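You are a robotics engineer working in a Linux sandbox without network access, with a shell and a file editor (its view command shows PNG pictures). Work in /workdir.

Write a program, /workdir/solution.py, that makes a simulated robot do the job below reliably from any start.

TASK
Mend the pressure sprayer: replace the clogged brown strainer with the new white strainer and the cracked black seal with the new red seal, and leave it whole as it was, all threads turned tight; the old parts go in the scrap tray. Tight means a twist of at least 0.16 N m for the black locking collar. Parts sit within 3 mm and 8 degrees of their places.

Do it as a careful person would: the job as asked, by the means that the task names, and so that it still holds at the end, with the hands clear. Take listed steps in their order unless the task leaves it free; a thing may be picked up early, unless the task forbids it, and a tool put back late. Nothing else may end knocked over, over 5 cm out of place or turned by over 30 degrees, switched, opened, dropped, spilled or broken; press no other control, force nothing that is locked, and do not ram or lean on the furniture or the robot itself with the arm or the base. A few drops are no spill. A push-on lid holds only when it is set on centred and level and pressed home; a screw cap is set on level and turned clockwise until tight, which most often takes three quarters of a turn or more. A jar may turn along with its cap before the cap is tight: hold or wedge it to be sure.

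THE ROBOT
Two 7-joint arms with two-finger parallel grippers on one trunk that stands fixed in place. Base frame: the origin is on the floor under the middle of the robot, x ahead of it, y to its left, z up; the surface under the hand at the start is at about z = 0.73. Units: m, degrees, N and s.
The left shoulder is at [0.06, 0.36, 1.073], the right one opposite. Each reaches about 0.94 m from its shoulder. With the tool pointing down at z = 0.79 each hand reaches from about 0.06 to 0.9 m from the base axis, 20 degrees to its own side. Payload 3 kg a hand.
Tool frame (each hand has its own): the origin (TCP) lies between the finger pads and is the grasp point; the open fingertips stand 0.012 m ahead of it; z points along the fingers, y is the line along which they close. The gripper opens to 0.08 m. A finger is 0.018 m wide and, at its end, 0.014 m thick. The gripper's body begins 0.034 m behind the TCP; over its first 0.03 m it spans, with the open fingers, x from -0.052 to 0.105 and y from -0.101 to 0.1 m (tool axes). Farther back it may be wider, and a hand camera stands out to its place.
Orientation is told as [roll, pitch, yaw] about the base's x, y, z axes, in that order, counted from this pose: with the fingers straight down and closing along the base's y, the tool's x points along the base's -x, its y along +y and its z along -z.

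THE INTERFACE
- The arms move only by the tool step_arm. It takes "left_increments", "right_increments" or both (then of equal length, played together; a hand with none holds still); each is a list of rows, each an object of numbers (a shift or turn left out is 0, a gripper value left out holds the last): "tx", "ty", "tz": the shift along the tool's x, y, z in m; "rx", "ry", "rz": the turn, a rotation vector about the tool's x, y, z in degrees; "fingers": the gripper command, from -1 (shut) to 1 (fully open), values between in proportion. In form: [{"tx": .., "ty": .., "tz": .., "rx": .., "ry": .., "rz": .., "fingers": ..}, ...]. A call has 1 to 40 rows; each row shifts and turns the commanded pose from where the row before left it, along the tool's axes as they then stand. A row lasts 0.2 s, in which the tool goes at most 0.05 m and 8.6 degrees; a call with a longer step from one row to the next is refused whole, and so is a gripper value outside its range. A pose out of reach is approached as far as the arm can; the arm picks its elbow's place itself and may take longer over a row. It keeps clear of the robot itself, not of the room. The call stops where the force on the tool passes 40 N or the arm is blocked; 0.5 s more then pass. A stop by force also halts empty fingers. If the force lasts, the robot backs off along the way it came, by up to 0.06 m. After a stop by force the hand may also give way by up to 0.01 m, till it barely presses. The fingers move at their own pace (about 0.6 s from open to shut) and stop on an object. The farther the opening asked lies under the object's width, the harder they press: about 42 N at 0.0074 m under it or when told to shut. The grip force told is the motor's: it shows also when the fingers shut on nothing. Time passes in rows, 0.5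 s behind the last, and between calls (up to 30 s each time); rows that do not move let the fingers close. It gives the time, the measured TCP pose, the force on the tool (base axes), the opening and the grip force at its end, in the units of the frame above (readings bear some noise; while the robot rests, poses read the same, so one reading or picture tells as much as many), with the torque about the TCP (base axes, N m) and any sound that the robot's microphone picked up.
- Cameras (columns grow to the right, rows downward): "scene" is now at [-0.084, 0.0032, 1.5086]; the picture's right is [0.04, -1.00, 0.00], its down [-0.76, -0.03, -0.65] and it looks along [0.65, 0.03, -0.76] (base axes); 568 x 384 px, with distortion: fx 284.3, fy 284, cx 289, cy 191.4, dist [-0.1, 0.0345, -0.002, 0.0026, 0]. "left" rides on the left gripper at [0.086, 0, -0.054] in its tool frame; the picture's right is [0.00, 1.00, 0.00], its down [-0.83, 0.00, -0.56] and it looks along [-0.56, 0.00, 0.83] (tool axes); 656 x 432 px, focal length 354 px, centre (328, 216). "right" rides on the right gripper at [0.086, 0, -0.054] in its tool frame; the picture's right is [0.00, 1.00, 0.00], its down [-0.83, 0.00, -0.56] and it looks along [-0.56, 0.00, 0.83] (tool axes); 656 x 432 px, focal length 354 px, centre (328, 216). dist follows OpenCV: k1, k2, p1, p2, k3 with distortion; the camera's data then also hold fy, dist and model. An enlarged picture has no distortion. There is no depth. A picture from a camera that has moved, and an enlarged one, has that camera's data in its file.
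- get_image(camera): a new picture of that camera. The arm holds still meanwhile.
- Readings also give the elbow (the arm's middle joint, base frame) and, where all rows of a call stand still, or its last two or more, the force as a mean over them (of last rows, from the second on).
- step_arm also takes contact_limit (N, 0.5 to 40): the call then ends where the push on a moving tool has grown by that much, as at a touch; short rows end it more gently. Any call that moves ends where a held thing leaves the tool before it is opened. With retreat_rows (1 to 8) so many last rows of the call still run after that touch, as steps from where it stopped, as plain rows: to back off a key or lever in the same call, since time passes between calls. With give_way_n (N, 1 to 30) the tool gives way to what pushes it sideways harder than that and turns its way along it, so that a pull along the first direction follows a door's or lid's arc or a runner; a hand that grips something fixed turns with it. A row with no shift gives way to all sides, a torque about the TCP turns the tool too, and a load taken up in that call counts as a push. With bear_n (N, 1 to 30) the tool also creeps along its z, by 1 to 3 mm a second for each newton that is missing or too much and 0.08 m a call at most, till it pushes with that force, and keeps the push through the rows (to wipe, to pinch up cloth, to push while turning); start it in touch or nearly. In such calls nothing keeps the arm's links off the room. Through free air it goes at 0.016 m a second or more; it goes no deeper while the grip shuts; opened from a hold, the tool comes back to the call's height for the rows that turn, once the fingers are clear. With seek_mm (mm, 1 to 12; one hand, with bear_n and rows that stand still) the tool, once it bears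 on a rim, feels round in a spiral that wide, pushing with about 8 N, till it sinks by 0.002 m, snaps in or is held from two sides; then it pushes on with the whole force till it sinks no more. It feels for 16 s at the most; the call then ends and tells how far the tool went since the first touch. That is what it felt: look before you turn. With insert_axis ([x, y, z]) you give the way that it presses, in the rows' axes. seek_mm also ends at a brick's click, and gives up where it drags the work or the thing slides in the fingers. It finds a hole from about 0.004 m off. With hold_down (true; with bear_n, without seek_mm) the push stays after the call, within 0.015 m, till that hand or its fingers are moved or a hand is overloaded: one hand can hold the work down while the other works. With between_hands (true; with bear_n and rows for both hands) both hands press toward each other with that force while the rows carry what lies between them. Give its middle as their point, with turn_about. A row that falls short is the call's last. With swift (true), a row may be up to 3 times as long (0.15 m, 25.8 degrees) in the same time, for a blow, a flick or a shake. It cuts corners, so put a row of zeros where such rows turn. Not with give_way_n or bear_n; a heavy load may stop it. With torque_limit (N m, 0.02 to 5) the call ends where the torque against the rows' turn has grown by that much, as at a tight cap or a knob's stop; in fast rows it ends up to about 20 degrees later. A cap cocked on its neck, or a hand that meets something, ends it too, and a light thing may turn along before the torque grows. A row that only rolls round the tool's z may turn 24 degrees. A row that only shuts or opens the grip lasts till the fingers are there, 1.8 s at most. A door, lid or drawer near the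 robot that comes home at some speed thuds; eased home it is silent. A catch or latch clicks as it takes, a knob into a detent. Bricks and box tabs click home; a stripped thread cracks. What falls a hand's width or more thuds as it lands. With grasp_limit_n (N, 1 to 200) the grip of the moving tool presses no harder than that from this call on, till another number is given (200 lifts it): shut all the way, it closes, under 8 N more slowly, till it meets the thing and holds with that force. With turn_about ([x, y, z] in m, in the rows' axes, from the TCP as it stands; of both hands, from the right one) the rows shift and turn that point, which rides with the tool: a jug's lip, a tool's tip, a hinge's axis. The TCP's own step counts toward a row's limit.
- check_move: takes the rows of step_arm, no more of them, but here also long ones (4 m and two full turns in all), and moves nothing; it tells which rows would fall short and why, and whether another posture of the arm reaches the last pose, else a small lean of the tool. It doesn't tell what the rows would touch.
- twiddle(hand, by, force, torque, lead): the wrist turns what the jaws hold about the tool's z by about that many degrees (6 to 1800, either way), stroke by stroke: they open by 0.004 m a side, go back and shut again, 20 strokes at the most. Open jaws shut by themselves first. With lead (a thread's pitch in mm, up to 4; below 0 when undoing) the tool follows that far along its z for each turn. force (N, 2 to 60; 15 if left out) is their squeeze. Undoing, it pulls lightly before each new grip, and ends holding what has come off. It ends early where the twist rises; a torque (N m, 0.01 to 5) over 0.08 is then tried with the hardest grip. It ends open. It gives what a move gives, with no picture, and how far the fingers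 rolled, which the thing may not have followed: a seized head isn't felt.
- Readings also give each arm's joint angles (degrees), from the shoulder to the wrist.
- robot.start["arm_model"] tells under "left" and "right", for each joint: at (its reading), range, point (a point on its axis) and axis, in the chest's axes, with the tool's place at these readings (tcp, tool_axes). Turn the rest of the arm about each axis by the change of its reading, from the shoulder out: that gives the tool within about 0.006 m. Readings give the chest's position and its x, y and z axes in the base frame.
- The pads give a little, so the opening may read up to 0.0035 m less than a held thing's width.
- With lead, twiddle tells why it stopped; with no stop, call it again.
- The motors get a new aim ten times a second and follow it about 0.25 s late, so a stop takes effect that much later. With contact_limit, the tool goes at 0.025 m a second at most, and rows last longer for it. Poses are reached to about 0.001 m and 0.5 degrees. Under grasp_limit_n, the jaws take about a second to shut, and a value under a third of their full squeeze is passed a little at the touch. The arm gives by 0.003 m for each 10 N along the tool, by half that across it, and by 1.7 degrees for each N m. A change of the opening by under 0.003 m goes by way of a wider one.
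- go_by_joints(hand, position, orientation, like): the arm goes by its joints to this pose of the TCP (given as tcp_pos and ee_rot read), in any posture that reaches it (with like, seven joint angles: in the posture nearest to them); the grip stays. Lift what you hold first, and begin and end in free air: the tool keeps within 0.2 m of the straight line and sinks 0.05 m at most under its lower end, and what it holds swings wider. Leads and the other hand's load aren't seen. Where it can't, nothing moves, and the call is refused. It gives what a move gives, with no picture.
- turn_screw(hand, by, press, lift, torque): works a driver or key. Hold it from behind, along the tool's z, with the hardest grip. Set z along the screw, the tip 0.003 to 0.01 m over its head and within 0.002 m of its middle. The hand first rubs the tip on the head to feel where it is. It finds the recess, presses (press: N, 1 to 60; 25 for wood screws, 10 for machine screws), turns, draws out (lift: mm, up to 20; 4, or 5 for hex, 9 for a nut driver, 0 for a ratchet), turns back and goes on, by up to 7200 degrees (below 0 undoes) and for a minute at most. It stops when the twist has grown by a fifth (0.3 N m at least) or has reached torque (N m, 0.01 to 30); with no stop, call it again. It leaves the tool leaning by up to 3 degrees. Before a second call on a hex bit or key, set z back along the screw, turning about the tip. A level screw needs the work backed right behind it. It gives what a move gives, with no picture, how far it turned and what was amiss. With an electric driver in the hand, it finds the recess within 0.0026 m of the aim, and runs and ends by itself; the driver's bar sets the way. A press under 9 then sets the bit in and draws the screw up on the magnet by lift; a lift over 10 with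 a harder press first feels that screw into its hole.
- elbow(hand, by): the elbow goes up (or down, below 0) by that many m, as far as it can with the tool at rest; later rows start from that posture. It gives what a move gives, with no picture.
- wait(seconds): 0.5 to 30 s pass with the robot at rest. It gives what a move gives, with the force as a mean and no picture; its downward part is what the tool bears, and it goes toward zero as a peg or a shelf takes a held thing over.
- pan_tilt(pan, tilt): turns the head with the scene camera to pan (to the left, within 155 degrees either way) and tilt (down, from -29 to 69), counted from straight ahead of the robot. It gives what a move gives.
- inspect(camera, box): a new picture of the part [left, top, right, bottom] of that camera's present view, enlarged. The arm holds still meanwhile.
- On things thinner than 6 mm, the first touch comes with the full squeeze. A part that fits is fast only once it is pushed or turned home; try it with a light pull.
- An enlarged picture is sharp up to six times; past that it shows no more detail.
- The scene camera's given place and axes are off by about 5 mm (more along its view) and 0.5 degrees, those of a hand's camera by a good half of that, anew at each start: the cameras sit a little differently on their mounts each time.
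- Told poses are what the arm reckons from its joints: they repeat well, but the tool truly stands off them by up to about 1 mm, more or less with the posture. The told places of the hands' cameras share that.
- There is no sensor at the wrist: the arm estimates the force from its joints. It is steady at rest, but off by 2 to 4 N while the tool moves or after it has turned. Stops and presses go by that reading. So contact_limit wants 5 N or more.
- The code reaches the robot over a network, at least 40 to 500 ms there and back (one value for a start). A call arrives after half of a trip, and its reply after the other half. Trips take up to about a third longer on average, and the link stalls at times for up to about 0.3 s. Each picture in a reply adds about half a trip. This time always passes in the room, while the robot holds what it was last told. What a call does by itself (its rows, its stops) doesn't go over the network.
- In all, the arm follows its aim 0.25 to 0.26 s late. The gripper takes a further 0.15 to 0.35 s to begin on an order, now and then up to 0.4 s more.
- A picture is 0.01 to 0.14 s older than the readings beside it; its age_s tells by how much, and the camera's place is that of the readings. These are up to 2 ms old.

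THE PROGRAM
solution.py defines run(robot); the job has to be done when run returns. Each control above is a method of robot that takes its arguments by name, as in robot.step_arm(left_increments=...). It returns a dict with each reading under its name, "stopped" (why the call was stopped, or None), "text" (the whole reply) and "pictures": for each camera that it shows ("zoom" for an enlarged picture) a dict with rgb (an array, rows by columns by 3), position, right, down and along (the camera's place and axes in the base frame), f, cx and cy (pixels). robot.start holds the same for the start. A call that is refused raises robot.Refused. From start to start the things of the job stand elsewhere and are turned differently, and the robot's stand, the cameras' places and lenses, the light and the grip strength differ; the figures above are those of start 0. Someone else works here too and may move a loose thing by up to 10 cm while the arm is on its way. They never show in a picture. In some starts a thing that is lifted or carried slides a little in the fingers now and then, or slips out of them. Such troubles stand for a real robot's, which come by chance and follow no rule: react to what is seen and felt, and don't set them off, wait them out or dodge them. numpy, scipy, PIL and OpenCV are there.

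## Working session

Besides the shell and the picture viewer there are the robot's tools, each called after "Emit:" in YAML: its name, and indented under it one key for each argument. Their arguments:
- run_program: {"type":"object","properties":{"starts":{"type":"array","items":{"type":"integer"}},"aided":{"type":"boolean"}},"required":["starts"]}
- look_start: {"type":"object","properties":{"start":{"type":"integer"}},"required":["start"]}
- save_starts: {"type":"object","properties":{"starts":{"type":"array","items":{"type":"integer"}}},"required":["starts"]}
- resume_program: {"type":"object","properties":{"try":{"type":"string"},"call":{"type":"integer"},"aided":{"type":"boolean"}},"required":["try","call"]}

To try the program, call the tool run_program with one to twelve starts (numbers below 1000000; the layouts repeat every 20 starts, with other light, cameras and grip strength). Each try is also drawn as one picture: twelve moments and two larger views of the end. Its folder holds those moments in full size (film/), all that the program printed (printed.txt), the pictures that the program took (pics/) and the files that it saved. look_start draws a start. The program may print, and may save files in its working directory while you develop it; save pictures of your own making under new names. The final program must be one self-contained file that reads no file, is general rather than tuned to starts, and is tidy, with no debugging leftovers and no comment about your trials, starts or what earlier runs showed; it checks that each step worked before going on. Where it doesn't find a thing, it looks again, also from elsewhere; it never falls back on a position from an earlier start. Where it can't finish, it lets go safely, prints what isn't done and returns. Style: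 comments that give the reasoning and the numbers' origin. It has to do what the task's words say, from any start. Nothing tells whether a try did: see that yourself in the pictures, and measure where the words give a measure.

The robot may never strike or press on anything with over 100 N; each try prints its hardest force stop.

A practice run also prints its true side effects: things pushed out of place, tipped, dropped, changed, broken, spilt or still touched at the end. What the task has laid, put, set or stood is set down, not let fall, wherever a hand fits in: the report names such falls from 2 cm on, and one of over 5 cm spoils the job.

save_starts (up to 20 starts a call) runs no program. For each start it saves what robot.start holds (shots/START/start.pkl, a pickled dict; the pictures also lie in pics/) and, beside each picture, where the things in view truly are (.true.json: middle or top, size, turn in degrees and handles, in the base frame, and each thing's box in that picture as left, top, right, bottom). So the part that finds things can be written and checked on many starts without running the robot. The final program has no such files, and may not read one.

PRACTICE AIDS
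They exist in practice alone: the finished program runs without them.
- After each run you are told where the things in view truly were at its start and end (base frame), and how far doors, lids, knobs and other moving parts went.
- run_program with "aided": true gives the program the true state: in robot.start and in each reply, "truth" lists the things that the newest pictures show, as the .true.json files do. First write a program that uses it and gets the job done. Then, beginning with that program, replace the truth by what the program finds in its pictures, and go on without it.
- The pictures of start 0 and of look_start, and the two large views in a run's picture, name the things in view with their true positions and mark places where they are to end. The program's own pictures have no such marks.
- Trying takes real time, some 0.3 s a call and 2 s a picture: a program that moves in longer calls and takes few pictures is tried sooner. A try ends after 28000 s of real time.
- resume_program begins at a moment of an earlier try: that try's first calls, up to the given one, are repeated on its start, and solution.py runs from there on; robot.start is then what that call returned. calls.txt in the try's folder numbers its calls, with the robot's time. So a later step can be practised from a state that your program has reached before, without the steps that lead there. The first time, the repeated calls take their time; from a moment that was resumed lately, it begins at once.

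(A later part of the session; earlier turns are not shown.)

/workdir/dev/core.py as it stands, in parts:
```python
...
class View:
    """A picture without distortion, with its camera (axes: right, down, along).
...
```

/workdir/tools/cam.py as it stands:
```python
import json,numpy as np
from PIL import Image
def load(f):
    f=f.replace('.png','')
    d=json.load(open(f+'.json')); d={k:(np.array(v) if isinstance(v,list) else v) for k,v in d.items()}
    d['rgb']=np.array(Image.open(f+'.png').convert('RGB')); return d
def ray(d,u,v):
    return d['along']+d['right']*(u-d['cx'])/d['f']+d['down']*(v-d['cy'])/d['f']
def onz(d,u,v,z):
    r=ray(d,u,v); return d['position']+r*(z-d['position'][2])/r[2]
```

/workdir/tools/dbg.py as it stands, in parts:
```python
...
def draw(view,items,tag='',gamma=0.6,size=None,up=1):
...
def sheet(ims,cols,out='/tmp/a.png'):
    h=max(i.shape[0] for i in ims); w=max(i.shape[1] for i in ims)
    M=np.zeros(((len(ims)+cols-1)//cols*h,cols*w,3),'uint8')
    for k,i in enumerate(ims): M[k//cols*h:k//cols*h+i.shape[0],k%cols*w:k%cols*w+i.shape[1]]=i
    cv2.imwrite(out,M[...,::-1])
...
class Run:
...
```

Emit:
run_program:
  starts: [41,53,30,35,37,38,42,47,48,49]
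  aided: true

```text
start 41: the program ran to its end; ended at 814 s after 573 calls; force stops 0; side effects: none; picture: runs/020_start41/film.png
truly, at the start (base frame, m): new white strainer middle [0.547, 0.069, 0.78], turned -125.0 degrees; new red seal middle [0.53, -0.194, 0.744], turned -56.0 degrees; yellow-handled air pump middle [0.455, 0.09, 0.917], turned -90.0 degrees; black locking collar middle [0.455, 0.09, 0.922], turned -90.0 degrees; scrap tray top [0.383, -0.115, 0.742], turned -90.0 degrees; flip lid of the solution bottle middle [0.794, -0.339, 0.893], turned to -0.0 degrees (shut 0.0, open 150.0); white spray button middle [0.562, -0.305, 0.839], slid to -0.0 (shut 0.0, open 0.005); pink spray button middle [0.632, -0.332, 0.837], slid to -0.0 (shut 0.0, open 0.005); teal cap middle [0.794, -0.339, 0.883], turned 160.0 degrees; purple spray button middle [0.689, -0.323, 0.837], slid to -0.0 (shut 0.0, open 0.005); white spray head middle [0.562, -0.305, 0.807], turned 70.0 degrees; pink spray head middle [0.632, -0.332, 0.805], turned -140.0 degrees; purple spray head middle [0.689, -0.323, 0.805], turned -30.0 degrees; pressure sprayer tank middle [0.455, 0.097, 0.826], turned -90.0 degrees; white-topped spray bottle middle [0.562, -0.305, 0.777], turned 70.0 degrees; pink-topped spray bottle middle [0.632, -0.332, 0.776], turned -140.0 degrees
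truly, at the end (base frame, m): new white strainer middle [0.454, 0.09, 0.881], turned 21.0 degrees; new red seal middle [0.454, 0.09, 0.926], turned -111.0 degrees; yellow-handled air pump middle [0.454, 0.09, 0.917], turned -15.0 degrees; black locking collar middle [0.455, 0.09, 0.922], turned -108.0 degrees; clogged brown strainer middle [0.362, -0.066, 0.784], turned -149.0 degrees; cracked black seal middle [0.385, -0.114, 0.748], turned 151.0 degrees; scrap tray top [0.383, -0.115, 0.742], turned -90.0 degrees; white spray button middle [0.562, -0.305, 0.839], slid to -0.0 (shut 0.0, open 0.005); white spray head middle [0.562, -0.305, 0.807], turned 70.0 degrees; blue spray button middle [0.57, 0.5, 0.837], slid to -0.0 (shut 0.0, open 0.005); blue spray head middle [0.57, 0.5, 0.805], turned 0.0 degrees; white suction hose middle [0.378, 0.465, 0.734]; pink spray button middle [0.632, -0.332, 0.837], slid to -0.0 (shut 0.0, open 0.005)
truly, parts that move: flip lid of the solution bottle turns from 0 (shut) to 150 (open) degrees: -0 at the start, -0 to -0 on the way, -0 at the end; white spray button slides from 0 (shut) to 5 (open) mm: -0 at the start, -0 to -0 on the way, -0 at the end; pink spray button slides from 0 (shut) to 5 (open) mm: -0 at the start, -0 to -0 on the way, -0 at the end; purple spray button slides from 0 (shut) to 5 (open) mm: -0 at the start, -0 to -0 on the way, -0 at the end; blue spray button slides from 0 (shut) to 5 (open) mm: -0 at the start, -0 to -0 on the way, -0 at the end; green spray button slides from 0 (shut) to 5 (open) mm: -0 at the start, -0 to -0 on the way, -0 at the end; dip tube of the white head turns from -32 (shut) to 32 (open) degrees: -0.1 at the start, -0.1 to -0.1 on the way, -0.1 at the end; dip tube of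 the pink head turns from -32 (shut) to 32 (open) degrees: -0.1 at the start, -0.1 to -0.1 on the way, -0.1 at the end
Setback: the collar slipped out of the fingers.
Setback: the new seal slipped out of the fingers.
Setback: the collar slipped out of the fingers.
The sprayer is mended and the old parts are in the scrap tray.

start 53: the program ran to its end; ended at 1332 s after 749 calls; force stops 0; side effects: sprayer old seal was dropped, not set down; picture: runs/020_start53/film.png
truly, at the start (base frame, m): new white strainer middle [0.739, 0.009, 0.78], turned -47.0 degrees; new red seal middle [0.732, 0.089, 0.744], turned 128.0 degrees; yellow-handled air pump middle [0.605, 0.14, 0.917], turned -90.0 degrees; black locking collar middle [0.605, 0.14, 0.922], turned -90.0 degrees; scrap tray top [0.533, -0.065, 0.742], turned -90.0 degrees; white spray button middle [0.712, -0.255, 0.839], slid to -0.0 (shut 0.0, open 0.005); white spray head middle [0.712, -0.255, 0.807], turned 70.0 degrees; pink spray button middle [0.782, -0.282, 0.837], slid to -0.0 (shut 0.0, open 0.005); pink spray head middle [0.782, -0.282, 0.805], turned -140.0 degrees; scrap tray middle [0.533, -0.065, 0.753], turned -90.0 degrees; pressure sprayer tank middle [0.605, 0.147, 0.826], turned -90.0 degrees; white-topped spray bottle middle [0.712, -0.255, 0.777], turned 70.0 degrees; purple spray button middle [0.839, -0.273, 0.837], slid to -0.0 (shut 0.0, open 0.005); dip tube of the white head middle [0.712, -0.251, 0.756], turned to -0.1 degrees (shut -32.0, open 32.0); purple spray head middle [0.839, -0.273, 0.805], turned -30.0 degrees; pink-topped spray bottle middle [0.782, -0.282, 0.776], turned -140.0 degrees
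truly, at the end (base frame, m): new white strainer middle [0.739, 0.009, 0.78], turned -47.0 degrees; new red seal middle [0.732, 0.089, 0.744], turned 128.0 degrees; yellow-handled air pump middle [0.68, 0.314, 0.801], turned -71.0 degrees; black locking collar middle [0.585, 0.204, 0.899], turned 152.0 degrees; clogged brown strainer middle [0.605, 0.141, 0.881], turned -89.0 degrees; cracked black seal middle [0.564, 0.059, 0.744], turned -102.0 degrees; scrap tray top [0.533, -0.065, 0.742], turned -90.0 degrees
truly, parts that move: white spray button slides from 0 (shut) to 5 (open) mm: -0 at the start, -0 to -0 on the way, -0 at the end; pink spray button slides from 0 (shut) to 5 (open) mm: -0 at the start, -0 to -0 on the way, -0 at the end; purple spray button slides from 0 (shut) to 5 (open) mm: -0 at the start, -0 to -0 on the way, -0 at the end; dip tube of the white head turns from -32 (shut) to 32 (open) degrees: -0.1 at the start, -0.1 to -0.1 on the way, -0.1 at the end; blue spray button slides from 0 (shut) to 5 (open) mm: -0 at the start, -0 to -0 on the way, -0 at the end; green spray button slides from 0 (shut) to 5 (open) mm: -0 at the start, -0 to -0 on the way, -0 at the end; flip lid of the solution bottle turns from 0 (shut) to 150 (open) degrees: -0 at the start, -0 to -0 on the way, -0 at the end; dip tube of the pink head turns from -32 (shut) to 32 (open) degrees: -0.1 at the start, -0.1 to -0.1 on the way, -0.1 at the end
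Setback: the collar slipped out of the fingers.
Setback: the pump slipped out of the fingers.
Setback: the old seal slipped out of the fingers.
Setback: the old seal is no longer where it was.
Setback: no hand can get at the old seal.
Setback: no hand can get at the old seal.
Setback: the old seal is no longer where it was.
Stopped: 5 tries went wrong. Not done: scrap the old seal, scrap the old strainer, fit the new strainer, fit the new seal, put back the pump, put back the collar, tighten the collar, check the scrap tray.

start 30: the program ran to its end; ended at 1583 s after 894 calls; force stops 2, the hardest at 40 N; side effects: sprayer tank tipped; sprayer tank was pushed out of place; picture: runs/020_start30/film.png
truly, at the start (base frame, m): new white strainer middle [0.565, -0.008, 0.78], turned 178.0 degrees; new red seal middle [0.548, -0.157, 0.744], turned -39.0 degrees; yellow-handled air pump middle [0.455, 0.14, 0.917], turned -90.0 degrees; black locking collar middle [0.455, 0.14, 0.922], turned -90.0 degrees; scrap tray top [0.383, -0.065, 0.742], turned -90.0 degrees; blue spray button middle [0.57, 0.55, 0.837], slid to -0.0 (shut 0.0, open 0.005); blue spray head middle [0.57, 0.55, 0.805], turned 0.0 degrees; green spray button middle [0.68, 0.57, 0.839], slid to -0.0 (shut 0.0, open 0.005); white spray button middle [0.562, -0.255, 0.839], slid to -0.0 (shut 0.0, open 0.005); green spray head middle [0.68, 0.57, 0.807], turned -120.0 degrees; pressure sprayer tank middle [0.455, 0.147, 0.826], turned -90.0 degrees; pink spray button middle [0.632, -0.282, 0.837], slid to -0.0 (shut 0.0, open 0.005); white spray head middle [0.562, -0.255, 0.807], turned 70.0 degrees; purple spray button middle [0.689, -0.273, 0.837], slid to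 -0.0 (shut 0.0, open 0.005); blue-topped spray bottle middle [0.57, 0.55, 0.776], turned 0.0 degrees; pink spray head middle [0.632, -0.282, 0.805], turned -140.0 degrees
truly, at the end (base frame, m): new white strainer middle [0.568, -0.008, 0.78], turned 179.0 degrees; new red seal middle [0.553, -0.197, 0.736], turned 112.0 degrees; yellow-handled air pump middle [0.523, -0.126, 0.772], turned 45.0 degrees; black locking collar middle [0.526, -0.13, 0.772], turned 152.0 degrees; clogged brown strainer middle [0.504, -0.097, 0.785], turned 47.0 degrees; scrap tray top [0.383, -0.065, 0.742], turned -90.0 degrees; white spray button middle [0.562, -0.255, 0.839], slid to -0.0 (shut 0.0, open 0.005); white spray head middle [0.562, -0.255, 0.807], turned 70.0 degrees; blue spray button middle [0.57, 0.55, 0.837], slid to -0.0 (shut 0.0, open 0.005)
truly, parts that move: blue spray button slides from 0 (shut) to 5 (open) mm: -0 at the start, -0 to -0 on the way, -0 at the end; green spray button slides from 0 (shut) to 5 (open) mm: -0 at the start, -0 to -0 on the way, -0 at the end; white spray button slides from 0 (shut) to 5 (open) mm: -0 at the start, -0 to -0 on the way, -0 at the end; pink spray button slides from 0 (shut) to 5 (open) mm: -0 at the start, -0 to -0 on the way, -0 at the end; purple spray button slides from 0 (shut) to 5 (open) mm: -0 at the start, -0 to -0 on the way, -0 at the end; flip lid of the solution bottle turns from 0 (shut) to 150 (open) degrees: -0 at the start, -0 to -0 on the way, -0 at the end; dip tube of the green head turns from -32 (shut) to 32 (open) degrees: -0.1 at the start, -0.1 to -0.1 on the way, -0.1 at the end; dip tube of the white head turns from -32 (shut) to 32 (open) degrees: -0.1 at the start, -0.1 to -0.1 on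 the way, -0.1 at the end
Setback: the collar slipped out of the fingers.
Setback: the collar slipped out of the fingers.
Setback: the left hand was held up on its way.
Setback: the right arm was held up on its way.
Setback: the right arm was held up on its way.
Setback: the right arm was held up on its way.
Setback: the right hand was held up on its way.
Setback: no hand can get at the old seal.
Stopped: 5 tries went wrong. Not done: scrap the old seal, scrap the old strainer, fit the new strainer, fit the new seal, put back the pump, put back the collar, tighten the collar, check the scrap tray.

start 35: the program ran to its end; ended at 697 s after 458 calls; force stops 0; side effects: none; picture: runs/020_start35/film.png
truly, at the start (base frame, m): new white strainer middle [0.644, -0.267, 0.751], turned 5.0 degrees; new red seal middle [0.736, 0.023, 0.744], turned 157.0 degrees; yellow-handled air pump middle [0.605, 0.09, 0.917], turned -90.0 degrees; black locking collar middle [0.605, 0.09, 0.922], turned -90.0 degrees; scrap tray top [0.533, -0.115, 0.742], turned -90.0 degrees; white spray button middle [0.712, -0.305, 0.839], slid to -0.0 (shut 0.0, open 0.005); white spray head middle [0.712, -0.305, 0.807], turned 70.0 degrees; pressure sprayer tank middle [0.605, 0.097, 0.826], turned -90.0 degrees; blue spray button middle [0.72, 0.5, 0.837], slid to -0.0 (shut 0.0, open 0.005); pink spray button middle [0.782, -0.332, 0.837], slid to -0.0 (shut 0.0, open 0.005); blue spray head middle [0.72, 0.5, 0.805], turned 0.0 degrees; pink spray head middle [0.782, -0.332, 0.805], turned -140.0 degrees; white-topped spray bottle middle [0.712, -0.305, 0.777], turned 70.0 degrees; dip tube of the white head middle [0.712, -0.301, 0.756], turned to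 -0.1 degrees (shut -32.0, open 32.0); purple spray button middle [0.839, -0.323, 0.837], slid to -0.0 (shut 0.0, open 0.005); orange hose coupling middle [0.648, 0.445, 0.737], turned -90.0 degrees
truly, at the end (base frame, m): new red seal middle [0.605, 0.09, 0.926], turned 101.0 degrees; yellow-handled air pump middle [0.604, 0.09, 0.917], turned -18.0 degrees; black locking collar middle [0.605, 0.09, 0.922], turned -152.0 degrees; clogged brown strainer middle [0.555, -0.065, 0.784], turned -135.0 degrees; cracked black seal middle [0.533, -0.116, 0.748], turned -90.0 degrees; scrap tray top [0.533, -0.115, 0.742], turned -90.0 degrees
truly, parts that move: white spray button slides from 0 (shut) to 5 (open) mm: -0 at the start, -0 to -0 on the way, -0 at the end; blue spray button slides from 0 (shut) to 5 (open) mm: -0 at the start, -0 to -0 on the way, -0 at the end; pink spray button slides from 0 (shut) to 5 (open) mm: -0 at the start, -0 to -0 on the way, -0 at the end; dip tube of the white head turns from -32 (shut) to 32 (open) degrees: -0.1 at the start, -0.1 to -0.1 on the way, -0.1 at the end; purple spray button slides from 0 (shut) to 5 (open) mm: -0 at the start, -0 to -0 on the way, -0 at the end; flip lid of the solution bottle turns from 0 (shut) to 150 (open) degrees: -0 at the start, -0 to -0 on the way, -0 at the end; green spray button slides from 0 (shut) to 5 (open) mm: -0 at the start, -0 to -0 on the way, -0 at the end; dip tube of the purple head turns from -32 (shut) to 32 (open) degrees: -0.1 at the start, -0.1 to -0.1 on the way, -0.1 at the end
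Setback: the collar slipped out of the fingers.
The sprayer is mended and the old parts are in the scrap tray.

start 37: the program ran to its end; ended at 1195 s after 655 calls; force stops 0; side effects: none; picture: runs/020_start37/film.png
truly, at the start (base frame, m): new white strainer middle [0.432, -0.052, 0.78], turned 88.0 degrees; new red seal middle [0.537, -0.139, 0.744], turned 90.0 degrees; yellow-handled air pump middle [0.405, 0.14, 0.917], turned -90.0 degrees; black locking collar middle [0.405, 0.14, 0.922], turned -90.0 degrees; scrap tray top [0.333, -0.065, 0.742], turned -90.0 degrees; flip lid of the solution bottle middle [0.744, -0.289, 0.893], turned to -0.0 degrees (shut 0.0, open 150.0); teal cap middle [0.744, -0.289, 0.883], turned 160.0 degrees; purple spray button middle [0.639, -0.273, 0.837], slid to -0.0 (shut 0.0, open 0.005); pink spray button middle [0.582, -0.282, 0.837], slid to -0.0 (shut 0.0, open 0.005); purple spray head middle [0.639, -0.273, 0.805], turned -30.0 degrees; blue spray button middle [0.52, 0.55, 0.837], slid to -0.0 (shut 0.0, open 0.005); pink spray head middle [0.582, -0.282, 0.805], turned -140.0 degrees; green spray button middle [0.63, 0.57, 0.839], slid to -0.0 (shut 0.0, open 0.005); white spray head middle [0.512, -0.255, 0.807], turned 70.0 degrees; blue spray head middle [0.52, 0.55, 0.805], turned 0.0 degrees; green spray head middle [0.63, 0.57, 0.807], turned -120.0 degrees
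truly, at the end (base frame, m): yellow-handled air pump middle [0.405, 0.14, 0.917], turned 151.0 degrees; black locking collar middle [0.405, 0.14, 0.922], turned -99.0 degrees; clogged brown strainer middle [0.332, -0.012, 0.784], turned -58.0 degrees; cracked black seal middle [0.331, -0.065, 0.748], turned -73.0 degrees; scrap tray top [0.333, -0.065, 0.742], turned -90.0 degrees; white spray button middle [0.512, -0.255, 0.839], slid to -0.0 (shut 0.0, open 0.005); white spray head middle [0.512, -0.255, 0.807], turned 70.0 degrees; blue spray button middle [0.52, 0.55, 0.837], slid to -0.0 (shut 0.0, open 0.005); pink spray button middle [0.582, -0.282, 0.837], slid to -0.0 (shut 0.0, open 0.005); pressure sprayer tank middle [0.405, 0.147, 0.826], turned -90.0 degrees; blue spray head middle [0.52, 0.55, 0.805], turned 0.0 degrees; pink spray head middle [0.582, -0.282, 0.805], turned -140.0 degrees
truly, parts that move: flip lid of the solution bottle turns from 0 (shut) to 150 (open) degrees: -0 at the start, -0 to -0 on the way, -0 at the end; purple spray button slides from 0 (shut) to 5 (open) mm: -0 at the start, -0 to -0 on the way, -0 at the end; pink spray button slides from 0 (shut) to 5 (open) mm: -0 at the start, -0 to -0 on the way, -0 at the end; blue spray button slides from 0 (shut) to 5 (open) mm: -0 at the start, -0 to -0 on the way, -0 at the end; green spray button slides from 0 (shut) to 5 (open) mm: -0 at the start, -0 to -0 on the way, -0 at the end; white spray button slides from 0 (shut) to 5 (open) mm: -0 at the start, -0 to -0 on the way, -0 at the end; dip tube of the white head turns from -32 (shut) to 32 (open) degrees: -0.1 at the start, -0.1 to -0.1 on the way, -0.1 at the end; dip tube of the pink head turns from -32 (shut) to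 32 (open) degrees: -0.1 at the start, -0.1 to -0.1 on the way, -0.1 at the end
Setback: the collar slipped out of the fingers.
Setback: the pump slipped out of the fingers.
Setback: the old strainer slipped out of the fingers.
Setback: the right arm was held up on its way.
Setback: the right arm was held up on its way.
Setback: the right arm was held up on its way.
Setback: the pump slipped out of the fingers.
The sprayer is mended and the old parts are in the scrap tray.

start 38: the program ran to its end; ended at 933 s after 545 calls; force stops 0; side effects: none; picture: runs/020_start38/film.png
truly, at the start (base frame, m): new white strainer middle [0.5, 0.008, 0.78], turned -12.0 degrees; new red seal middle [0.482, -0.186, 0.74], turned 162.0 degrees; yellow-handled air pump middle [0.405, 0.14, 0.917], turned -90.0 degrees; black locking collar middle [0.405, 0.14, 0.922], turned -90.0 degrees; scrap tray top [0.333, -0.065, 0.742], turned -90.0 degrees; pressure sprayer tank middle [0.405, 0.147, 0.826], turned -90.0 degrees; white spray button middle [0.512, -0.255, 0.839], slid to -0.0 (shut 0.0, open 0.005); pink spray button middle [0.582, -0.282, 0.837], slid to -0.0 (shut 0.0, open 0.005); white spray head middle [0.512, -0.255, 0.807], turned 70.0 degrees; purple spray button middle [0.639, -0.273, 0.837], slid to -0.0 (shut 0.0, open 0.005); pink spray head middle [0.582, -0.282, 0.805], turned -140.0 degrees; flip lid of the solution bottle middle [0.744, -0.289, 0.893], turned to -0.0 degrees (shut 0.0, open 150.0); teal cap middle [0.744, -0.289, 0.883], turned 160.0 degrees; purple spray head middle [0.639, -0.273, 0.805], turned -30.0 degrees; blue spray button middle [0.52, 0.55, 0.837], slid to -0.0 (shut 0.0, open 0.005); sprayer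 repair board middle [0.395, 0.14, 0.756], turned -90.0 degrees
truly, at the end (base frame, m): new white strainer middle [0.5, 0.008, 0.78], turned -12.0 degrees; new red seal middle [0.482, -0.186, 0.74], turned 162.0 degrees; yellow-handled air pump middle [0.442, 0.228, 0.801], turned -76.0 degrees; black locking collar middle [0.354, 0.375, 0.756], turned 171.0 degrees; clogged brown strainer middle [0.405, 0.141, 0.881], turned -89.0 degrees; cracked black seal middle [0.4, 0.126, 0.93], turned -97.0 degrees; scrap tray top [0.333, -0.065, 0.742], turned -90.0 degrees; white spray button middle [0.512, -0.255, 0.839], slid to -0.0 (shut 0.0, open 0.005); white spray head middle [0.512, -0.255, 0.807], turned 70.0 degrees; blue spray button middle [0.52, 0.55, 0.837], slid to -0.0 (shut 0.0, open 0.005); pink spray button middle [0.582, -0.282, 0.837], slid to -0.0 (shut 0.0, open 0.005); pressure sprayer tank middle [0.405, 0.147, 0.826], turned -89.0 degrees; blue spray head middle [0.52, 0.55, 0.805], turned 0.0 degrees; pink spray head middle [0.582, -0.282, 0.805], turned -140.0 degrees; white-topped spray bottle middle [0.512, -0.255, 0.777], turned 70.0 degrees
truly, parts that move: white spray button slides from 0 (shut) to 5 (open) mm: -0 at the start, -0 to -0 on the way, -0 at the end; pink spray button slides from 0 (shut) to 5 (open) mm: -0 at the start, -0 to -0 on the way, -0 at the end; purple spray button slides from 0 (shut) to 5 (open) mm: -0 at the start, -0 to -0 on the way, -0 at the end; flip lid of the solution bottle turns from 0 (shut) to 150 (open) degrees: -0 at the start, -0 to -0 on the way, -0 at the end; blue spray button slides from 0 (shut) to 5 (open) mm: -0 at the start, -0 to -0 on the way, -0 at the end; dip tube of the white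 head turns from -32 (shut) to 32 (open) degrees: -0.1 at the start, -0.1 to -0.1 on the way, -0.1 at the end; green spray button slides from 0 (shut) to 5 (open) mm: -0 at the start, -0 to -0 on the way, -0 at the end; dip tube of the purple head turns from -32 (shut) to 32 (open) degrees: -0.1 at the start, -0.1 to -0.1 on the way, -0.1 at the end
Setback: the pump slipped out of the fingers.
Setback: the old seal slipped out of the fingers.
Setback: the old seal is no longer where it was.
Setback: the right arm was held up on its way.
Setback: the right arm was held up on its way.
Setback: the right arm was held up on its way.
Stopped: 5 tries went wrong. Not done: scrap the old seal, scrap the old strainer, fit the new strainer, fit the new seal, put back the pump, put back the collar, tighten the collar, check the scrap tray.

start 42: the program ran to its end; ended at 857 s after 554 calls; force stops 0; side effects: sprayer old seal was dropped, not set down; picture: runs/020_start42/film.png
truly, at the start (base frame, m): new white strainer middle [0.558, -0.068, 0.78], turned 122.0 degrees; new red seal middle [0.578, -0.187, 0.738], turned -105.0 degrees; yellow-handled air pump middle [0.455, 0.14, 0.917], turned -90.0 degrees; black locking collar middle [0.455, 0.14, 0.922], turned -90.0 degrees; scrap tray top [0.383, -0.065, 0.742], turned -90.0 degrees; white spray button middle [0.562, -0.255, 0.839], slid to -0.0 (shut 0.0, open 0.005); white spray head middle [0.562, -0.255, 0.807], turned 70.0 degrees; pink spray button middle [0.632, -0.282, 0.837], slid to -0.0 (shut 0.0, open 0.005); pink spray head middle [0.632, -0.282, 0.805], turned -140.0 degrees; purple spray button middle [0.689, -0.273, 0.837], slid to -0.0 (shut 0.0, open 0.005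); purple spray head middle [0.689, -0.273, 0.805], turned -30.0 degrees; flip lid of the solution bottle middle [0.794, -0.289, 0.893], turned to -0.0 degrees (shut 0.0, open 150.0); teal cap middle [0.794, -0.289, 0.883], turned 160.0 degrees; white-topped spray bottle middle [0.562, -0.255, 0.777], turned 70.0 degrees; pressure sprayer tank middle [0.455, 0.147, 0.826], turned -90.0 degrees; dip tube of the white head middle [0.562, -0.251, 0.756], turned to -0.1 degrees (shut -32.0, open 32.0)
truly, at the end (base frame, m): new white strainer middle [0.454, 0.14, 0.881], turned 111.0 degrees; new red seal middle [0.529, -0.059, 0.756], turned -153.0 degrees; yellow-handled air pump middle [0.655, 0.371, 0.751], turned -122.0 degrees; black locking collar middle [0.405, 0.374, 0.756], turned 165.0 degrees; clogged brown strainer middle [0.383, -0.016, 0.784], turned -148.0 degrees; cracked black seal middle [0.382, -0.074, 0.748], turned -88.0 degrees; scrap tray top [0.383, -0.065, 0.742], turned -90.0 degrees; white spray button middle [0.562, -0.255, 0.839], slid to -0.0 (shut 0.0, open 0.005); white spray head middle [0.562, -0.255, 0.807], turned 70.0 degrees; pressure sprayer tank middle [0.455, 0.147, 0.826], turned -89.0 degrees; blue spray button middle [0.57, 0.55, 0.837], slid to -0.0 (shut 0.0, open 0.005)
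truly, parts that move: white spray button slides from 0 (shut) to 5 (open) mm: -0 at the start, -0 to -0 on the way, -0 at the end; pink spray button slides from 0 (shut) to 5 (open) mm: -0 at the start, -0 to -0 on the way, -0 at the end; purple spray button slides from 0 (shut) to 5 (open) mm: -0 at the start, -0 to -0 on the way, -0 at the end; flip lid of the solution bottle turns from 0 (shut) to 150 (open) degrees: -0 at the start, -0 to -0 on the way, -0 at the end; dip tube of the white head turns from -32 (shut) to 32 (open) degrees: -0.1 at the start, -0.1 to -0.1 on the way, -0.1 at the end; blue spray button slides from 0 (shut) to 5 (open) mm: -0 at the start, -0 to -0 on the way, -0 at the end; green spray button slides from 0 (shut) to 5 (open) mm: -0 at the start, -0 to -0 on the way, -0 at the end; dip tube of the green head turns from -32 (shut) to 32 (open) degrees: -0.1 at the start, -0.1 to -0.1 on the way, -0.1 at the end
Setback: the pump slipped out of the fingers.
Setback: the old seal slipped out of the fingers.
Setback: the new strainer slipped out of the fingers.
Setback: the new seal slipped out of the fingers.
Setback: the new seal was not found.
Setback: the new seal was not found.
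Setback: the new seal was not found.
Setback: the new seal was not found.
Stopped: 5 tries went wrong. Not done: fit the new seal, put back the pump, put back the collar, tighten the collar, check the scrap tray.

start 47: the program ran to its end; ended at 785 s after 443 calls; force stops 0; side effects: sprayer old strainer on the floor; sprayer old strainer was dropped, not set down; picture: runs/020_start47/film.png
truly, at the start (base frame, m): new white strainer middle [0.707, -0.218, 0.751], turned -145.0 degrees; new red seal middle [0.604, -0.132, 0.744], turned 47.0 degrees; yellow-handled air pump middle [0.555, 0.14, 0.917], turned -90.0 degrees; black locking collar middle [0.555, 0.14, 0.922], turned -90.0 degrees; scrap tray top [0.483, -0.065, 0.742], turned -90.0 degrees; white spray button middle [0.662, -0.255, 0.839], slid to -0.0 (shut 0.0, open 0.005); white spray head middle [0.662, -0.255, 0.807], turned 69.0 degrees; pressure sprayer tank middle [0.555, 0.147, 0.826], turned -90.0 degrees; pink spray button middle [0.734, -0.286, 0.837], slid to -0.0 (shut 0.0, open 0.005); pink spray head middle [0.734, -0.286, 0.805], turned -144.0 degrees; purple spray button middle [0.789, -0.273, 0.837], slid to -0.0 (shut 0.0, open 0.005); white-topped spray bottle middle [0.662, -0.255, 0.777], turned 69.0 degrees; purple spray head middle [0.789, -0.273, 0.805], turned -30.0 degrees; dip tube of the white head middle [0.662, -0.251, 0.756], turned to -0.1 degrees (shut -32.0, open 32.0); flip lid of the solution bottle middle [0.894, -0.289, 0.893], turned to -0.0 degrees (shut 0.0, open 150.0); pink-topped spray bottle middle [0.734, -0.286, 0.776], turned -144.0 degrees
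truly, at the end (base frame, m): new white strainer middle [0.707, -0.218, 0.751], turned -145.0 degrees; new red seal middle [0.604, -0.132, 0.744], turned 47.0 degrees; yellow-handled air pump middle [0.631, 0.314, 0.801], turned -68.0 degrees; black locking collar middle [0.504, 0.375, 0.756], turned 167.0 degrees; clogged brown strainer middle [0.469, 0.429, 0.021], turned 66.0 degrees; cracked black seal middle [0.484, -0.065, 0.748], turned -87.0 degrees; scrap tray top [0.483, -0.065, 0.742], turned -90.0 degrees
truly, parts that move: white spray button slides from 0 (shut) to 5 (open) mm: -0 at the start, -0 to -0 on the way, -0 at the end; pink spray button slides from 0 (shut) to 5 (open) mm: -0 at the start, -0 to -0 on the way, -0 at the end; purple spray button slides from 0 (shut) to 5 (open) mm: -0 at the start, -0 to -0 on the way, -0 at the end; dip tube of the white head turns from -32 (shut) to 32 (open) degrees: -0.1 at the start, -0.1 to -0.1 on the way, -0.1 at the end; flip lid of the solution bottle turns from 0 (shut) to 150 (open) degrees: -0 at the start, -0 to -0 on the way, -0 at the end; blue spray button slides from 0 (shut) to 5 (open) mm: -0 at the start, -0 to -0 on the way, -0 at the end; green spray button slides from 0 (shut) to 5 (open) mm: -0 at the start, -0 to -0 on the way, -0 at the end; dip tube of the green head turns from -32 (shut) to 32 (open) degrees: -0.1 at the start, -0.1 to -0.1 on the way, -0.1 at the end
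Setback: the collar slipped out of the fingers.
Setback: the old strainer slipped out of the fingers.
Setback: the old strainer was not found.
Setback: the old strainer was not found.
Setback: the old strainer was not found.
Setback: the old strainer was not found.
Stopped: 5 tries went wrong. Not done: scrap the old strainer, fit the new strainer, fit the new seal, put back the pump, put back the collar, tighten the collar, check the scrap tray.

start 48: the program ran to its end; ended at 1015 s after 638 calls; force stops 0; side effects: none; picture: runs/020_start48/film.png
truly, at the start (base frame, m): new white strainer middle [0.603, 0.116, 0.78], turned 10.0 degrees; new red seal middle [0.566, -0.079, 0.744], turned -77.0 degrees; yellow-handled air pump middle [0.505, 0.14, 0.917], turned -90.0 degrees; black locking collar middle [0.505, 0.14, 0.922], turned -90.0 degrees; scrap tray top [0.433, -0.065, 0.742], turned -90.0 degrees; white spray button middle [0.612, -0.255, 0.839], slid to -0.0 (shut 0.0, open 0.005); pink spray button middle [0.682, -0.282, 0.837], slid to -0.0 (shut 0.0, open 0.005); white spray head middle [0.612, -0.255, 0.807], turned 70.0 degrees; purple spray button middle [0.739, -0.273, 0.837], slid to -0.0 (shut 0.0, open 0.005); pink spray head middle [0.682, -0.282, 0.805], turned -140.0 degrees; purple spray head middle [0.739, -0.273, 0.805], turned -30.0 degrees; flip lid of the solution bottle middle [0.844, -0.289, 0.893], turned to -0.0 degrees (shut 0.0, open 150.0); teal cap middle [0.844, -0.289, 0.883], turned 160.0 degrees; white-topped spray bottle middle [0.612, -0.255, 0.777], turned 70.0 degrees; dip tube of the white head middle [0.612, -0.251, 0.756], turned to -0.1 degrees (shut -32.0, open 32.0); pink-topped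 spray bottle middle [0.682, -0.282, 0.776], turned -140.0 degrees
truly, at the end (base frame, m): new white strainer middle [0.505, 0.14, 0.881], turned 171.0 degrees; new red seal middle [0.505, 0.14, 0.926], turned -96.0 degrees; yellow-handled air pump middle [0.505, 0.14, 0.917], turned -25.0 degrees; black locking collar middle [0.505, 0.139, 0.922], turned -175.0 degrees; clogged brown strainer middle [0.433, -0.015, 0.784], turned -153.0 degrees; cracked black seal middle [0.434, -0.066, 0.748], turned 132.0 degrees; scrap tray top [0.433, -0.065, 0.742], turned -90.0 degrees; white spray button middle [0.612, -0.255, 0.839], slid to -0.0 (shut 0.0, open 0.005)
truly, parts that move: white spray button slides from 0 (shut) to 5 (open) mm: -0 at the start, -0 to -0 on the way, -0 at the end; pink spray button slides from 0 (shut) to 5 (open) mm: -0 at the start, -0 to -0 on the way, -0 at the end; purple spray button slides from 0 (shut) to 5 (open) mm: -0 at the start, -0 to -0 on the way, -0 at the end; flip lid of the solution bottle turns from 0 (shut) to 150 (open) degrees: -0 at the start, -0 to -0 on the way, -0 at the end; dip tube of the white head turns from -32 (shut) to 32 (open) degrees: -0.1 at the start, -0.1 to -0.1 on the way, -0.1 at the end; blue spray button slides from 0 (shut) to 5 (open) mm: -0 at the start, -0 to -0 on the way, -0 at the end; green spray button slides from 0 (shut) to 5 (open) mm: -0 at the start, -0 to -0 on the way, -0 at the end; dip tube of the green head turns from -32 (shut) to 32 (open) degrees: -0.1 at the start, -0.1 to -0.1 on the way, -0.1 at the end
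Setback: the collar slipped out of the fingers.
Setback: the new strainer slipped out of the fingers.
Setback: the pump slipped out of the fingers.
The sprayer is mended and the old parts are in the scrap tray.

start 49: the program ran to its end; ended at 1238 s after 742 calls; force stops 0; side effects: none; picture: runs/020_start49/film.png
truly, at the start (base frame, m): new white strainer middle [0.639, 0.065, 0.78], turned -146.0 degrees; new red seal middle [0.545, -0.164, 0.744], turned 38.0 degrees; yellow-handled air pump middle [0.505, 0.14, 0.917], turned -90.0 degrees; black locking collar middle [0.505, 0.14, 0.922], turned -90.0 degrees; scrap tray top [0.433, -0.065, 0.742], turned -90.0 degrees; white spray button middle [0.612, -0.255, 0.839], slid to -0.0 (shut 0.0, open 0.005); white spray head middle [0.612, -0.255, 0.807], turned 70.0 degrees; pink spray button middle [0.682, -0.282, 0.837], slid to -0.0 (shut 0.0, open 0.005); pressure sprayer tank middle [0.505, 0.147, 0.826], turned -90.0 degrees; pink spray head middle [0.682, -0.282, 0.805], turned -140.0 degrees; white-topped spray bottle middle [0.612, -0.255, 0.777], turned 70.0 degrees; dip tube of the white head middle [0.612, -0.251, 0.756], turned to -0.1 degrees (shut -32.0, open 32.0); purple spray button middle [0.739, -0.273, 0.837], slid to -0.0 (shut 0.0, open 0.005); purple spray head middle [0.739, -0.273, 0.805], turned -30.0 degrees; scrap tray middle [0.433, -0.065, 0.753], turned -90.0 degrees; pink-topped spray bottle middle [0.682, -0.282, 0.776], turned -140.0 degrees
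truly, at the end (base frame, m): new white strainer middle [0.504, 0.14, 0.881], turned -98.0 degrees; new red seal middle [0.505, 0.139, 0.926], turned 82.0 degrees; yellow-handled air pump middle [0.504, 0.139, 0.917], turned 100.0 degrees; black locking collar middle [0.505, 0.139, 0.922], turned -82.0 degrees; clogged brown strainer middle [0.413, -0.017, 0.784], turned -141.0 degrees; cracked black seal middle [0.434, -0.066, 0.748], turned -90.0 degrees; scrap tray top [0.433, -0.065, 0.742], turned -90.0 degrees; white spray button middle [0.612, -0.255, 0.839], slid to -0.0 (shut 0.0, open 0.005)
truly, parts that move: white spray button slides from 0 (shut) to 5 (open) mm: -0 at the start, -0 to -0 on the way, -0 at the end; pink spray button slides from 0 (shut) to 5 (open) mm: -0 at the start, -0 to -0 on the way, -0 at the end; dip tube of the white head turns from -32 (shut) to 32 (open) degrees: -0.1 at the start, -0.1 to -0.1 on the way, -0.1 at the end; purple spray button slides from 0 (shut) to 5 (open) mm: -0 at the start, -0 to -0 on the way, -0 at the end; flip lid of the solution bottle turns from 0 (shut) to 150 (open) degrees: -0 at the start, -0 to -0 on the way, -0 at the end; blue spray button slides from 0 (shut) to 5 (open) mm: -0 at the start, -0 to -0 on the way, -0 at the end; green spray button slides from 0 (shut) to 5 (open) mm: -0 at the start, -0 to -0 on the way, -0 at the end; dip tube of the pink head turns from -32 (shut) to 32 (open) degrees: -0.1 at the start, -0.1 to -0.1 on the way, -0.1 at the end
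Setback: the collar slipped out of the fingers.
Setback: the pump slipped out of the fingers.
Setback: the pump slipped out of the fingers.
Setback: the pump is no longer where it was.
Setback: the pump is no longer where it was.
Setback: the pump is no longer where it was.
Setback: the collar slipped out of the fingers.
The sprayer is mended and the old parts are in the scrap tray.
```

```bash
cd /workdir; grep -n -m1 -A46 'DROP' runs/020_start30/log.txt | cut -c1-190
```

```text
30:#93 130s DROP collar [-0.8 0.6 242.5]
31-#95 133s !!! Mishap the collar slipped out of the fingers
32-#95 133s take_off_collar
33-#98 135s    rec r17 see_on_tank collar OK 0.87 sc 0.65 tint 0.84 [-0.2 0.2 -1.1] tilt 0.50 err [0.1 -0.1 -0.5] ttilt 0
34-#98 135s    fit r18 see_on_tank COLLAR 0.89 [-0.1 0.2 -1.1] tilt 0.49
35-#98 135s    fit r19 see_on_tank COLLAR 0.40 [-0.1 0.2 -5.9] tilt 0.00
36-#126 168s    fit r20 leaflet_face LEAFLET 0.81 [235.8 -80.7 -183.7] tilt 0.00
37-#128 173s unscrew left
38-#132 179s    fit r21 collar_rise COLLAR 0.89 [-0.0 0.1 -0.4] tilt 0.35
39-#134 182s    shut left True 56.20
40-#135 183s      > step_arm stopped in row 2 (left hand): the torque grew by the amount asked
41-#135 183s    turn_collar 88.80 turned 7.36 M -0.09 F [-0.4 0.1 0.6]
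42-#140 187s    feel 7.00 left 0.20 off [0.2 -0.1 0.2] F [0.8 -0.6 -0.2]
43-#144 191s    fit r22 collar_rise COLLAR 0.91 [-0.1 0.4 -0.8] tilt 0.16
44-#146 194s    shut left True 56.20
45-#147 195s      > step_arm stopped in row 3 (left hand): the torque grew by the amount asked
46-#147 195s    turn_collar 121.25 turned 20.23 M 0.01 F [0.3 -1.1 1.0]
47-#151 199s !!! Mishap the collar slipped out of the fingers
48-#151 199s take_off_collar
49-#152 200s      > step_arm stopped in row 1 (left hand): the held thing left the tool
50-#152 200s !!! Mishap the left hand was held up on its way
51-#152 200s take_off_collar
52-#155 206s    rec r23 see_on_tank collar NO 0.18 sc 0.09 tint 0.14 [-0.1 -4.9 -1.9] tilt 8.25 err [-68.1 258.0 156.5] ttilt 108
53-#155 206s take_out_pump
54-#158 209s    rec r24 see_on_tank pump NO 0.17 sc 0.15 tint 0.00 [-10.7 2.4 -55.7] tilt 5.09 err [-73.3 257.2 147.1] ttilt 106
55-#158 209s scrap old seal
56-#158 209s find_tray
57-#162 213s    fit r25 see_tray TRAY 0.65 [-71.3 -205.2 -176.1] tilt 0.00
58-#171 225s    fit r26 leaflet_face LEAFLET 1.00 [236.6 -74.9 -184.0] tilt 0.00
59-#175 230s    rec r27 see_on_tank old seal NO 0.18 sc 0.09 tint 0.12 [1.7 -3.0 17.8] tilt 6.35 
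60-#175 230s find_tray
61-#179 235s    fit r28 see_tray TRAY 0.65 [-71.3 -205.5 -176.1] tilt 0.00
62-#179 235s find old seal
63-#207 309s    rec r29 shown old seal NO 0.32 sc 0.37 0.36 tint 0.49 [-144.5 41.7 -155.2] tilt 82.13 
64-#207 309s    rec r32 shown old seal NO 0.45 sc 0.36 0.43 tint 0.50 [-154.2 39.7 -153.7] tilt 87.32 
65-#207 309s    rec r34 shown old seal NO 0.44 sc 0.32 0.42 tint 0.47 [-142.6 42.4 -157.9] tilt 86.00 
66-#207 309s    rec r36 shown old seal NO 0.40 sc 0.32 0.40 tint 0.49 [-142.6 29.6 -153.9] tilt 85.98 
67-#211 318s    rec r37 shown old seal NO 0.72 sc 0.65 0.57 tint 0.19 [108.3 -394.3 -183.0] tilt 172.65 
68-#211 318s    rec r39 shown old seal NO 0.58 sc 0.29 0.27 tint 1.00 [46.4 -274.1 -153.5] tilt 88.47 
69-#211 318s    rec r42 shown old seal NO 0.36 sc 0.22 0.23 tint 0.67 [32.9 -280.4 -155.9] tilt 83.81 
70-#211 318s    rec r43 shown old seal NO 0.28 sc 0.19 0.19 tint 0.73 [44.1 -227.6 -162.5] tilt 157.89 
71-#215 325s    rec r46 shown old seal NO 0.34 sc 0.36 0.49 tint 0.42 [-155.0 -11.6 -153.7] tilt 85.52 
72-#215 325s    rec r48 shown old seal NO 0.27 sc 0.23 0.42 tint 0.39 [-144.1 25.6 -151.2] tilt 81.45 
73-#215 325s    rec r50 shown old seal NO 0.42 sc 0.35 0.35 tint 0.39 [-143.0 -7.9 -158.7] tilt 85.68 
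74-#215 325s    rec r52 shown old seal NO 0.34 sc 0.29 0.44 tint 0.60 [-146.2 32.4 -164.4] tilt 83.17 
75-#218 332s    rec r54 shown old seal NO 0.27 sc 0.26 0.27 tint 0.94 [370.2 538.6 -165.6] tilt 80.75 
76-#218 332s    rec r56 shown old seal NO 0.61 sc 0.25 0.25 tint 0.79 [322.7 527.3 -160.5] tilt 94.71 
```

```bash
cd /workdir && grep -m1 -A22 'slipped' runs/016_start7/log.txt | cut -c1-170; for s in 41 35 37 47 48 49 53; do echo == $s; grep -m1 -A14 'DROP collar' runs/020_start$s/log.txt | grep -E 'DROP|turn_collar|see_on_tank collar|feel 7|>' | cut -c1-150; done; sed -n '147,153p' runs/020_start30/calls.txt | cut -c1-220
```

```text
#93 130s !!! Mishap the collar slipped out of the fingers
#93 130s take_off_collar
#96 132s    rec r14 see_on_tank collar OK 0.94 tint 0.88 [0.4 0.1 -1.0] tilt 0.24 err [1.0 -0.1 0.4] ttilt 0
#126 170s unscrew left
#130 176s    fit r15 collar_rise COLLAR 0.94 [-0.1 -0.1 -0.4] tilt 0.13
#132 178s    shut left True 56.50
#133 181s    turn_collar 84.14 turned 82.33 M -0.99 F [-1.1 -3.0 -2.3]
#137 185s put_down left
#137 185s    choose r16 left cost 0.00 clear 31.79 [0.1 0.2 -44.9] [-32.3 200.5 34.2]
#140 191s    grip r17 collar 0.86 [-0.7 -0.0 35.3] was [-1.1 0.1 34.2] lean [0.3 0.1] err [0.5 0.5 0.9] ttilt 0
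#143 196s      > step_arm stopped in row 3 (left hand): TOUCH
#143 196s    feel 32.00 left 2.14 off [0.5 0.2 0.0] F [0.6 -0.7 0.8]
#145 198s take_out_pump
#150 203s    rec r18 see_on_tank pump OK 0.87 tint 0.86 [0.0 -0.4 -60.3] tilt 0.13 err [0.6 -0.5 0.5] ttilt 0
#150 203s lift_off left pump
#153 207s    feel 30.00 left 0.28 off [0.1 -0.1 0.3] F [-0.6 -1.0 -0.8]
#154 209s    shut left True 30.40
#157 212s    grip r19 pump 0.92 [-0.2 -0.2 113.7] was [-0.3 -0.3 114.4] lean [0.3 0.1] err [0.7 0.3 1.1] ttilt 0
#157 212s    fit r20 lift_off SEAL 0.70 [-0.7 -0.5 5.7] tilt 0.46
#157 212s lower_into left
#160 217s    grip r21 pump 0.89 [-0.2 -0.2 113.6] was [-0.2 -0.2 113.7] lean [0.3 0.1] err [0.9 -0.3 1.5] ttilt 0
#160 217s    fit r22 lower_into STAND 0.70 [75.3 175.0 -176.0] tilt 0.00
#163 219s    grip r23 pump 0.90 [-0.2 -0.1 113.6] was [-0.2 -0.2 113.6] lean [0.3 0.1] err [1.1 -0.2 1.8] ttilt 0
== 41
#94 132s DROP collar [-51.3 234.4 262.4]
#95 133s      > step_arm heard: thud
#100 139s    rec r18 see_on_tank collar NO 0.27 sc 0.20 tint 0.79 [2.9 4.4 -12.5] tilt 6.67 err [53.2 -231.1 164.2] ttilt 0
== 35
#94 141s DROP collar [-15.1 70.5 261.9]
#95 143s      > step_arm heard: thud
#100 148s    rec r18 see_on_tank collar NO 0.41 sc 0.23 tint 0.73 [-1.9 -4.2 -13.7] tilt 1.38 err [74.2 -117.2 162.7] ttilt 180
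== 37
#94 170s DROP collar [-29.9 141.2 261.9]
#95 171s      > step_arm heard: thud
#100 178s    rec r18 see_on_tank collar NO 0.20 sc 0.14 tint 0.77 [1.1 0.6 -10.7] tilt 5.92 err [29.5 -138.9 166.0] ttilt 0
== 47
#94 164s DROP collar [-50.8 235.7 217.3]
#95 166s      > step_arm heard: thud
#101 175s    rec r18 see_on_tank collar NO 0.40 sc 0.23 tint 0.76 [-3.9 -4.4 -13.6] tilt 0.43 err [47.4 -239.7 163.3] ttilt 0
== 48
#93 140s DROP collar [-0.4 0.2 254.1]
#98 147s    rec r17 see_on_tank collar OK 0.88 sc 0.66 tint 0.89 [0.1 -0.3 -1.2] tilt 0.13 err [-0.1 -1.0 -0.3] ttilt 0
#135 199s      > step_arm stopped in row 2 (left hand): the torque grew by the amount asked
#135 199s    turn_collar 123.86 turned 5.49 M 0.12 F [2.2 -0.3 -0.2]
#140 204s    feel 7.00 left 0.20 off [0.1 0.4 0.2] F [0.1 1.1 -3.4]
== 49
#94 154s DROP collar [-14.9 71.5 262.5]
#95 155s      > step_arm heard: thud
#100 160s    rec r18 see_on_tank collar NO 0.37 sc 0.22 tint 0.76 [2.3 4.4 -14.1] tilt 6.00 err [50.6 -143.1 150.7] ttilt 90
== 53
#94 138s DROP collar [-14.4 70.9 262.7]
#100 146s    rec r18 see_on_tank collar NO 0.38 sc 0.17 tint 0.48 [4.1 1.8 4.9] tilt 5.33 err [23.0 -64.0 38.7] ttilt 11
#108 157s DROP pump [0.2 1.6 161.8]
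147 194.7 s step_arm
148 195.9 s step_arm
149 196.9 s wait
150 197.0 s inspect
151 199.4 s step_arm
152 200.2 s step_arm
153 205.1 s step_arm
```

```bash
cd /workdir && grep -m1 -A24 'DROP collar' runs/020_start48/log.txt | tail -18 | cut -c1-150;  ./py - <<'EOF'
from dbg import *
for st,lo,hi in ((30,130,156),(48,130,150)):
    T=np.load(f'runs/020_start{st}/track.npy')
    print([(int(t[0]),round(t[4]*1000,1)) for t in T if lo<=t[0]<=hi])
R=Run(20,30)
s=R.R[21]['views'][0]['seq']
R2=Run(20,48); s2=[r for r in R2.R if r['who']=='collar_rise' and r['n']>120][0]['views'][0]['seq']
sheet([draw(View(load(p)),[],size=(360,237)) for p in R.pics[s:s+4]+R2.pics[s2:s2+4]],4)
EOF
```

```text
#128 189s unscrew left
#132 195s    fit r21 collar_rise COLLAR 0.90 [-0.3 0.3 -0.8] tilt 0.20
#134 198s    shut left True 55.60
#135 199s      > step_arm stopped in row 2 (left hand): the torque grew by the amount asked
#135 199s    turn_collar 123.86 turned 5.49 M 0.12 F [2.2 -0.3 -0.2]
#140 204s    feel 7.00 left 0.20 off [0.1 0.4 0.2] F [0.1 1.1 -3.4]
#144 208s    fit r22 collar_rise COLLAR 0.89 [-0.3 0.6 -0.8] tilt 0.21
#146 211s    shut left True 55.90
#147 213s      > step_arm stopped in row 3 (left hand): the torque grew by the amount asked
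#147 213s    turn_collar 120.83 turned 26.33 M 0.00 F [-1.2 0.3 0.0]
#151 218s put_down left
#151 218s    choose r23 left cost 0.00 clear 57.96 [-0.2 -0.2 -45.1] [-51.3 235.0 34.7]
#154 226s    grip r24 collar 0.97 [-0.2 0.0 34.7] was [-0.2 0.0 34.7] lean [-0.3 0.1] err [0.3 -1.0 0.1] ttilt 0
#157 231s      > step_arm stopped in row 3 (left hand): TOUCH
#157 231s    feel 32.00 left 2.16 off [0.3 0.2 0.0] F [-1.7 0.0 0.2]
#159 233s take_out_pump
#164 239s    rec r25 see_on_tank pump OK 0.83 sc 0.55 tint 0.89 [-0.0 -1.0 -60.9] tilt 0.23 err [-0.2 -1.4 -0.6] ttilt 0
#164 239s    fit r26 see_on_tank PUMP 0.86 [-0.5 -0.4 -60.6] tilt 0.19
[(130, np.float64(952.1)), (131, np.float64(952.1)), (133, np.float64(947.9)), (134, np.float64(948.0)), (135, np.float64(948.3)), (136, np.float64(955.0)), (137, np.float64(955.3)), (139, np.float64(954.3)), (140, np.float64(948.5)), (141, np.float64(948.6)), (142, np.float64(952.3)), (143, np.float64(952.2)), (145, np.float64(947.5)), (146, np.float64(947.6)), (147, np.float64(947.9)), (148, np.float64(954.1)), (149, np.float64(955.7)), (151, np.float64(1025.2)), (152, np.float64(1024.8)), (153, np.float64(990.6)), (154, np.float64(990.6)), (156, np.float64(1025.3))]
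[(130, np.float64(952.3)), (131, np.float64(952.1)), (133, np.float64(948.5)), (134, np.float64(948.8)), (135, np.float64(948.9)), (136, np.float64(955.4)), (137, np.float64(955.8)), (139, np.float64(954.8)), (140, np.float64(949.0)), (141, np.float64(949.2)), (142, np.float64(952.6)), (143, np.float64(952.4)), (145, np.float64(948.1)), (146, np.float64(948.1)), (147, np.float64(948.4)), (148, np.float64(955.3)), (149, np.float64(955.3))]
```

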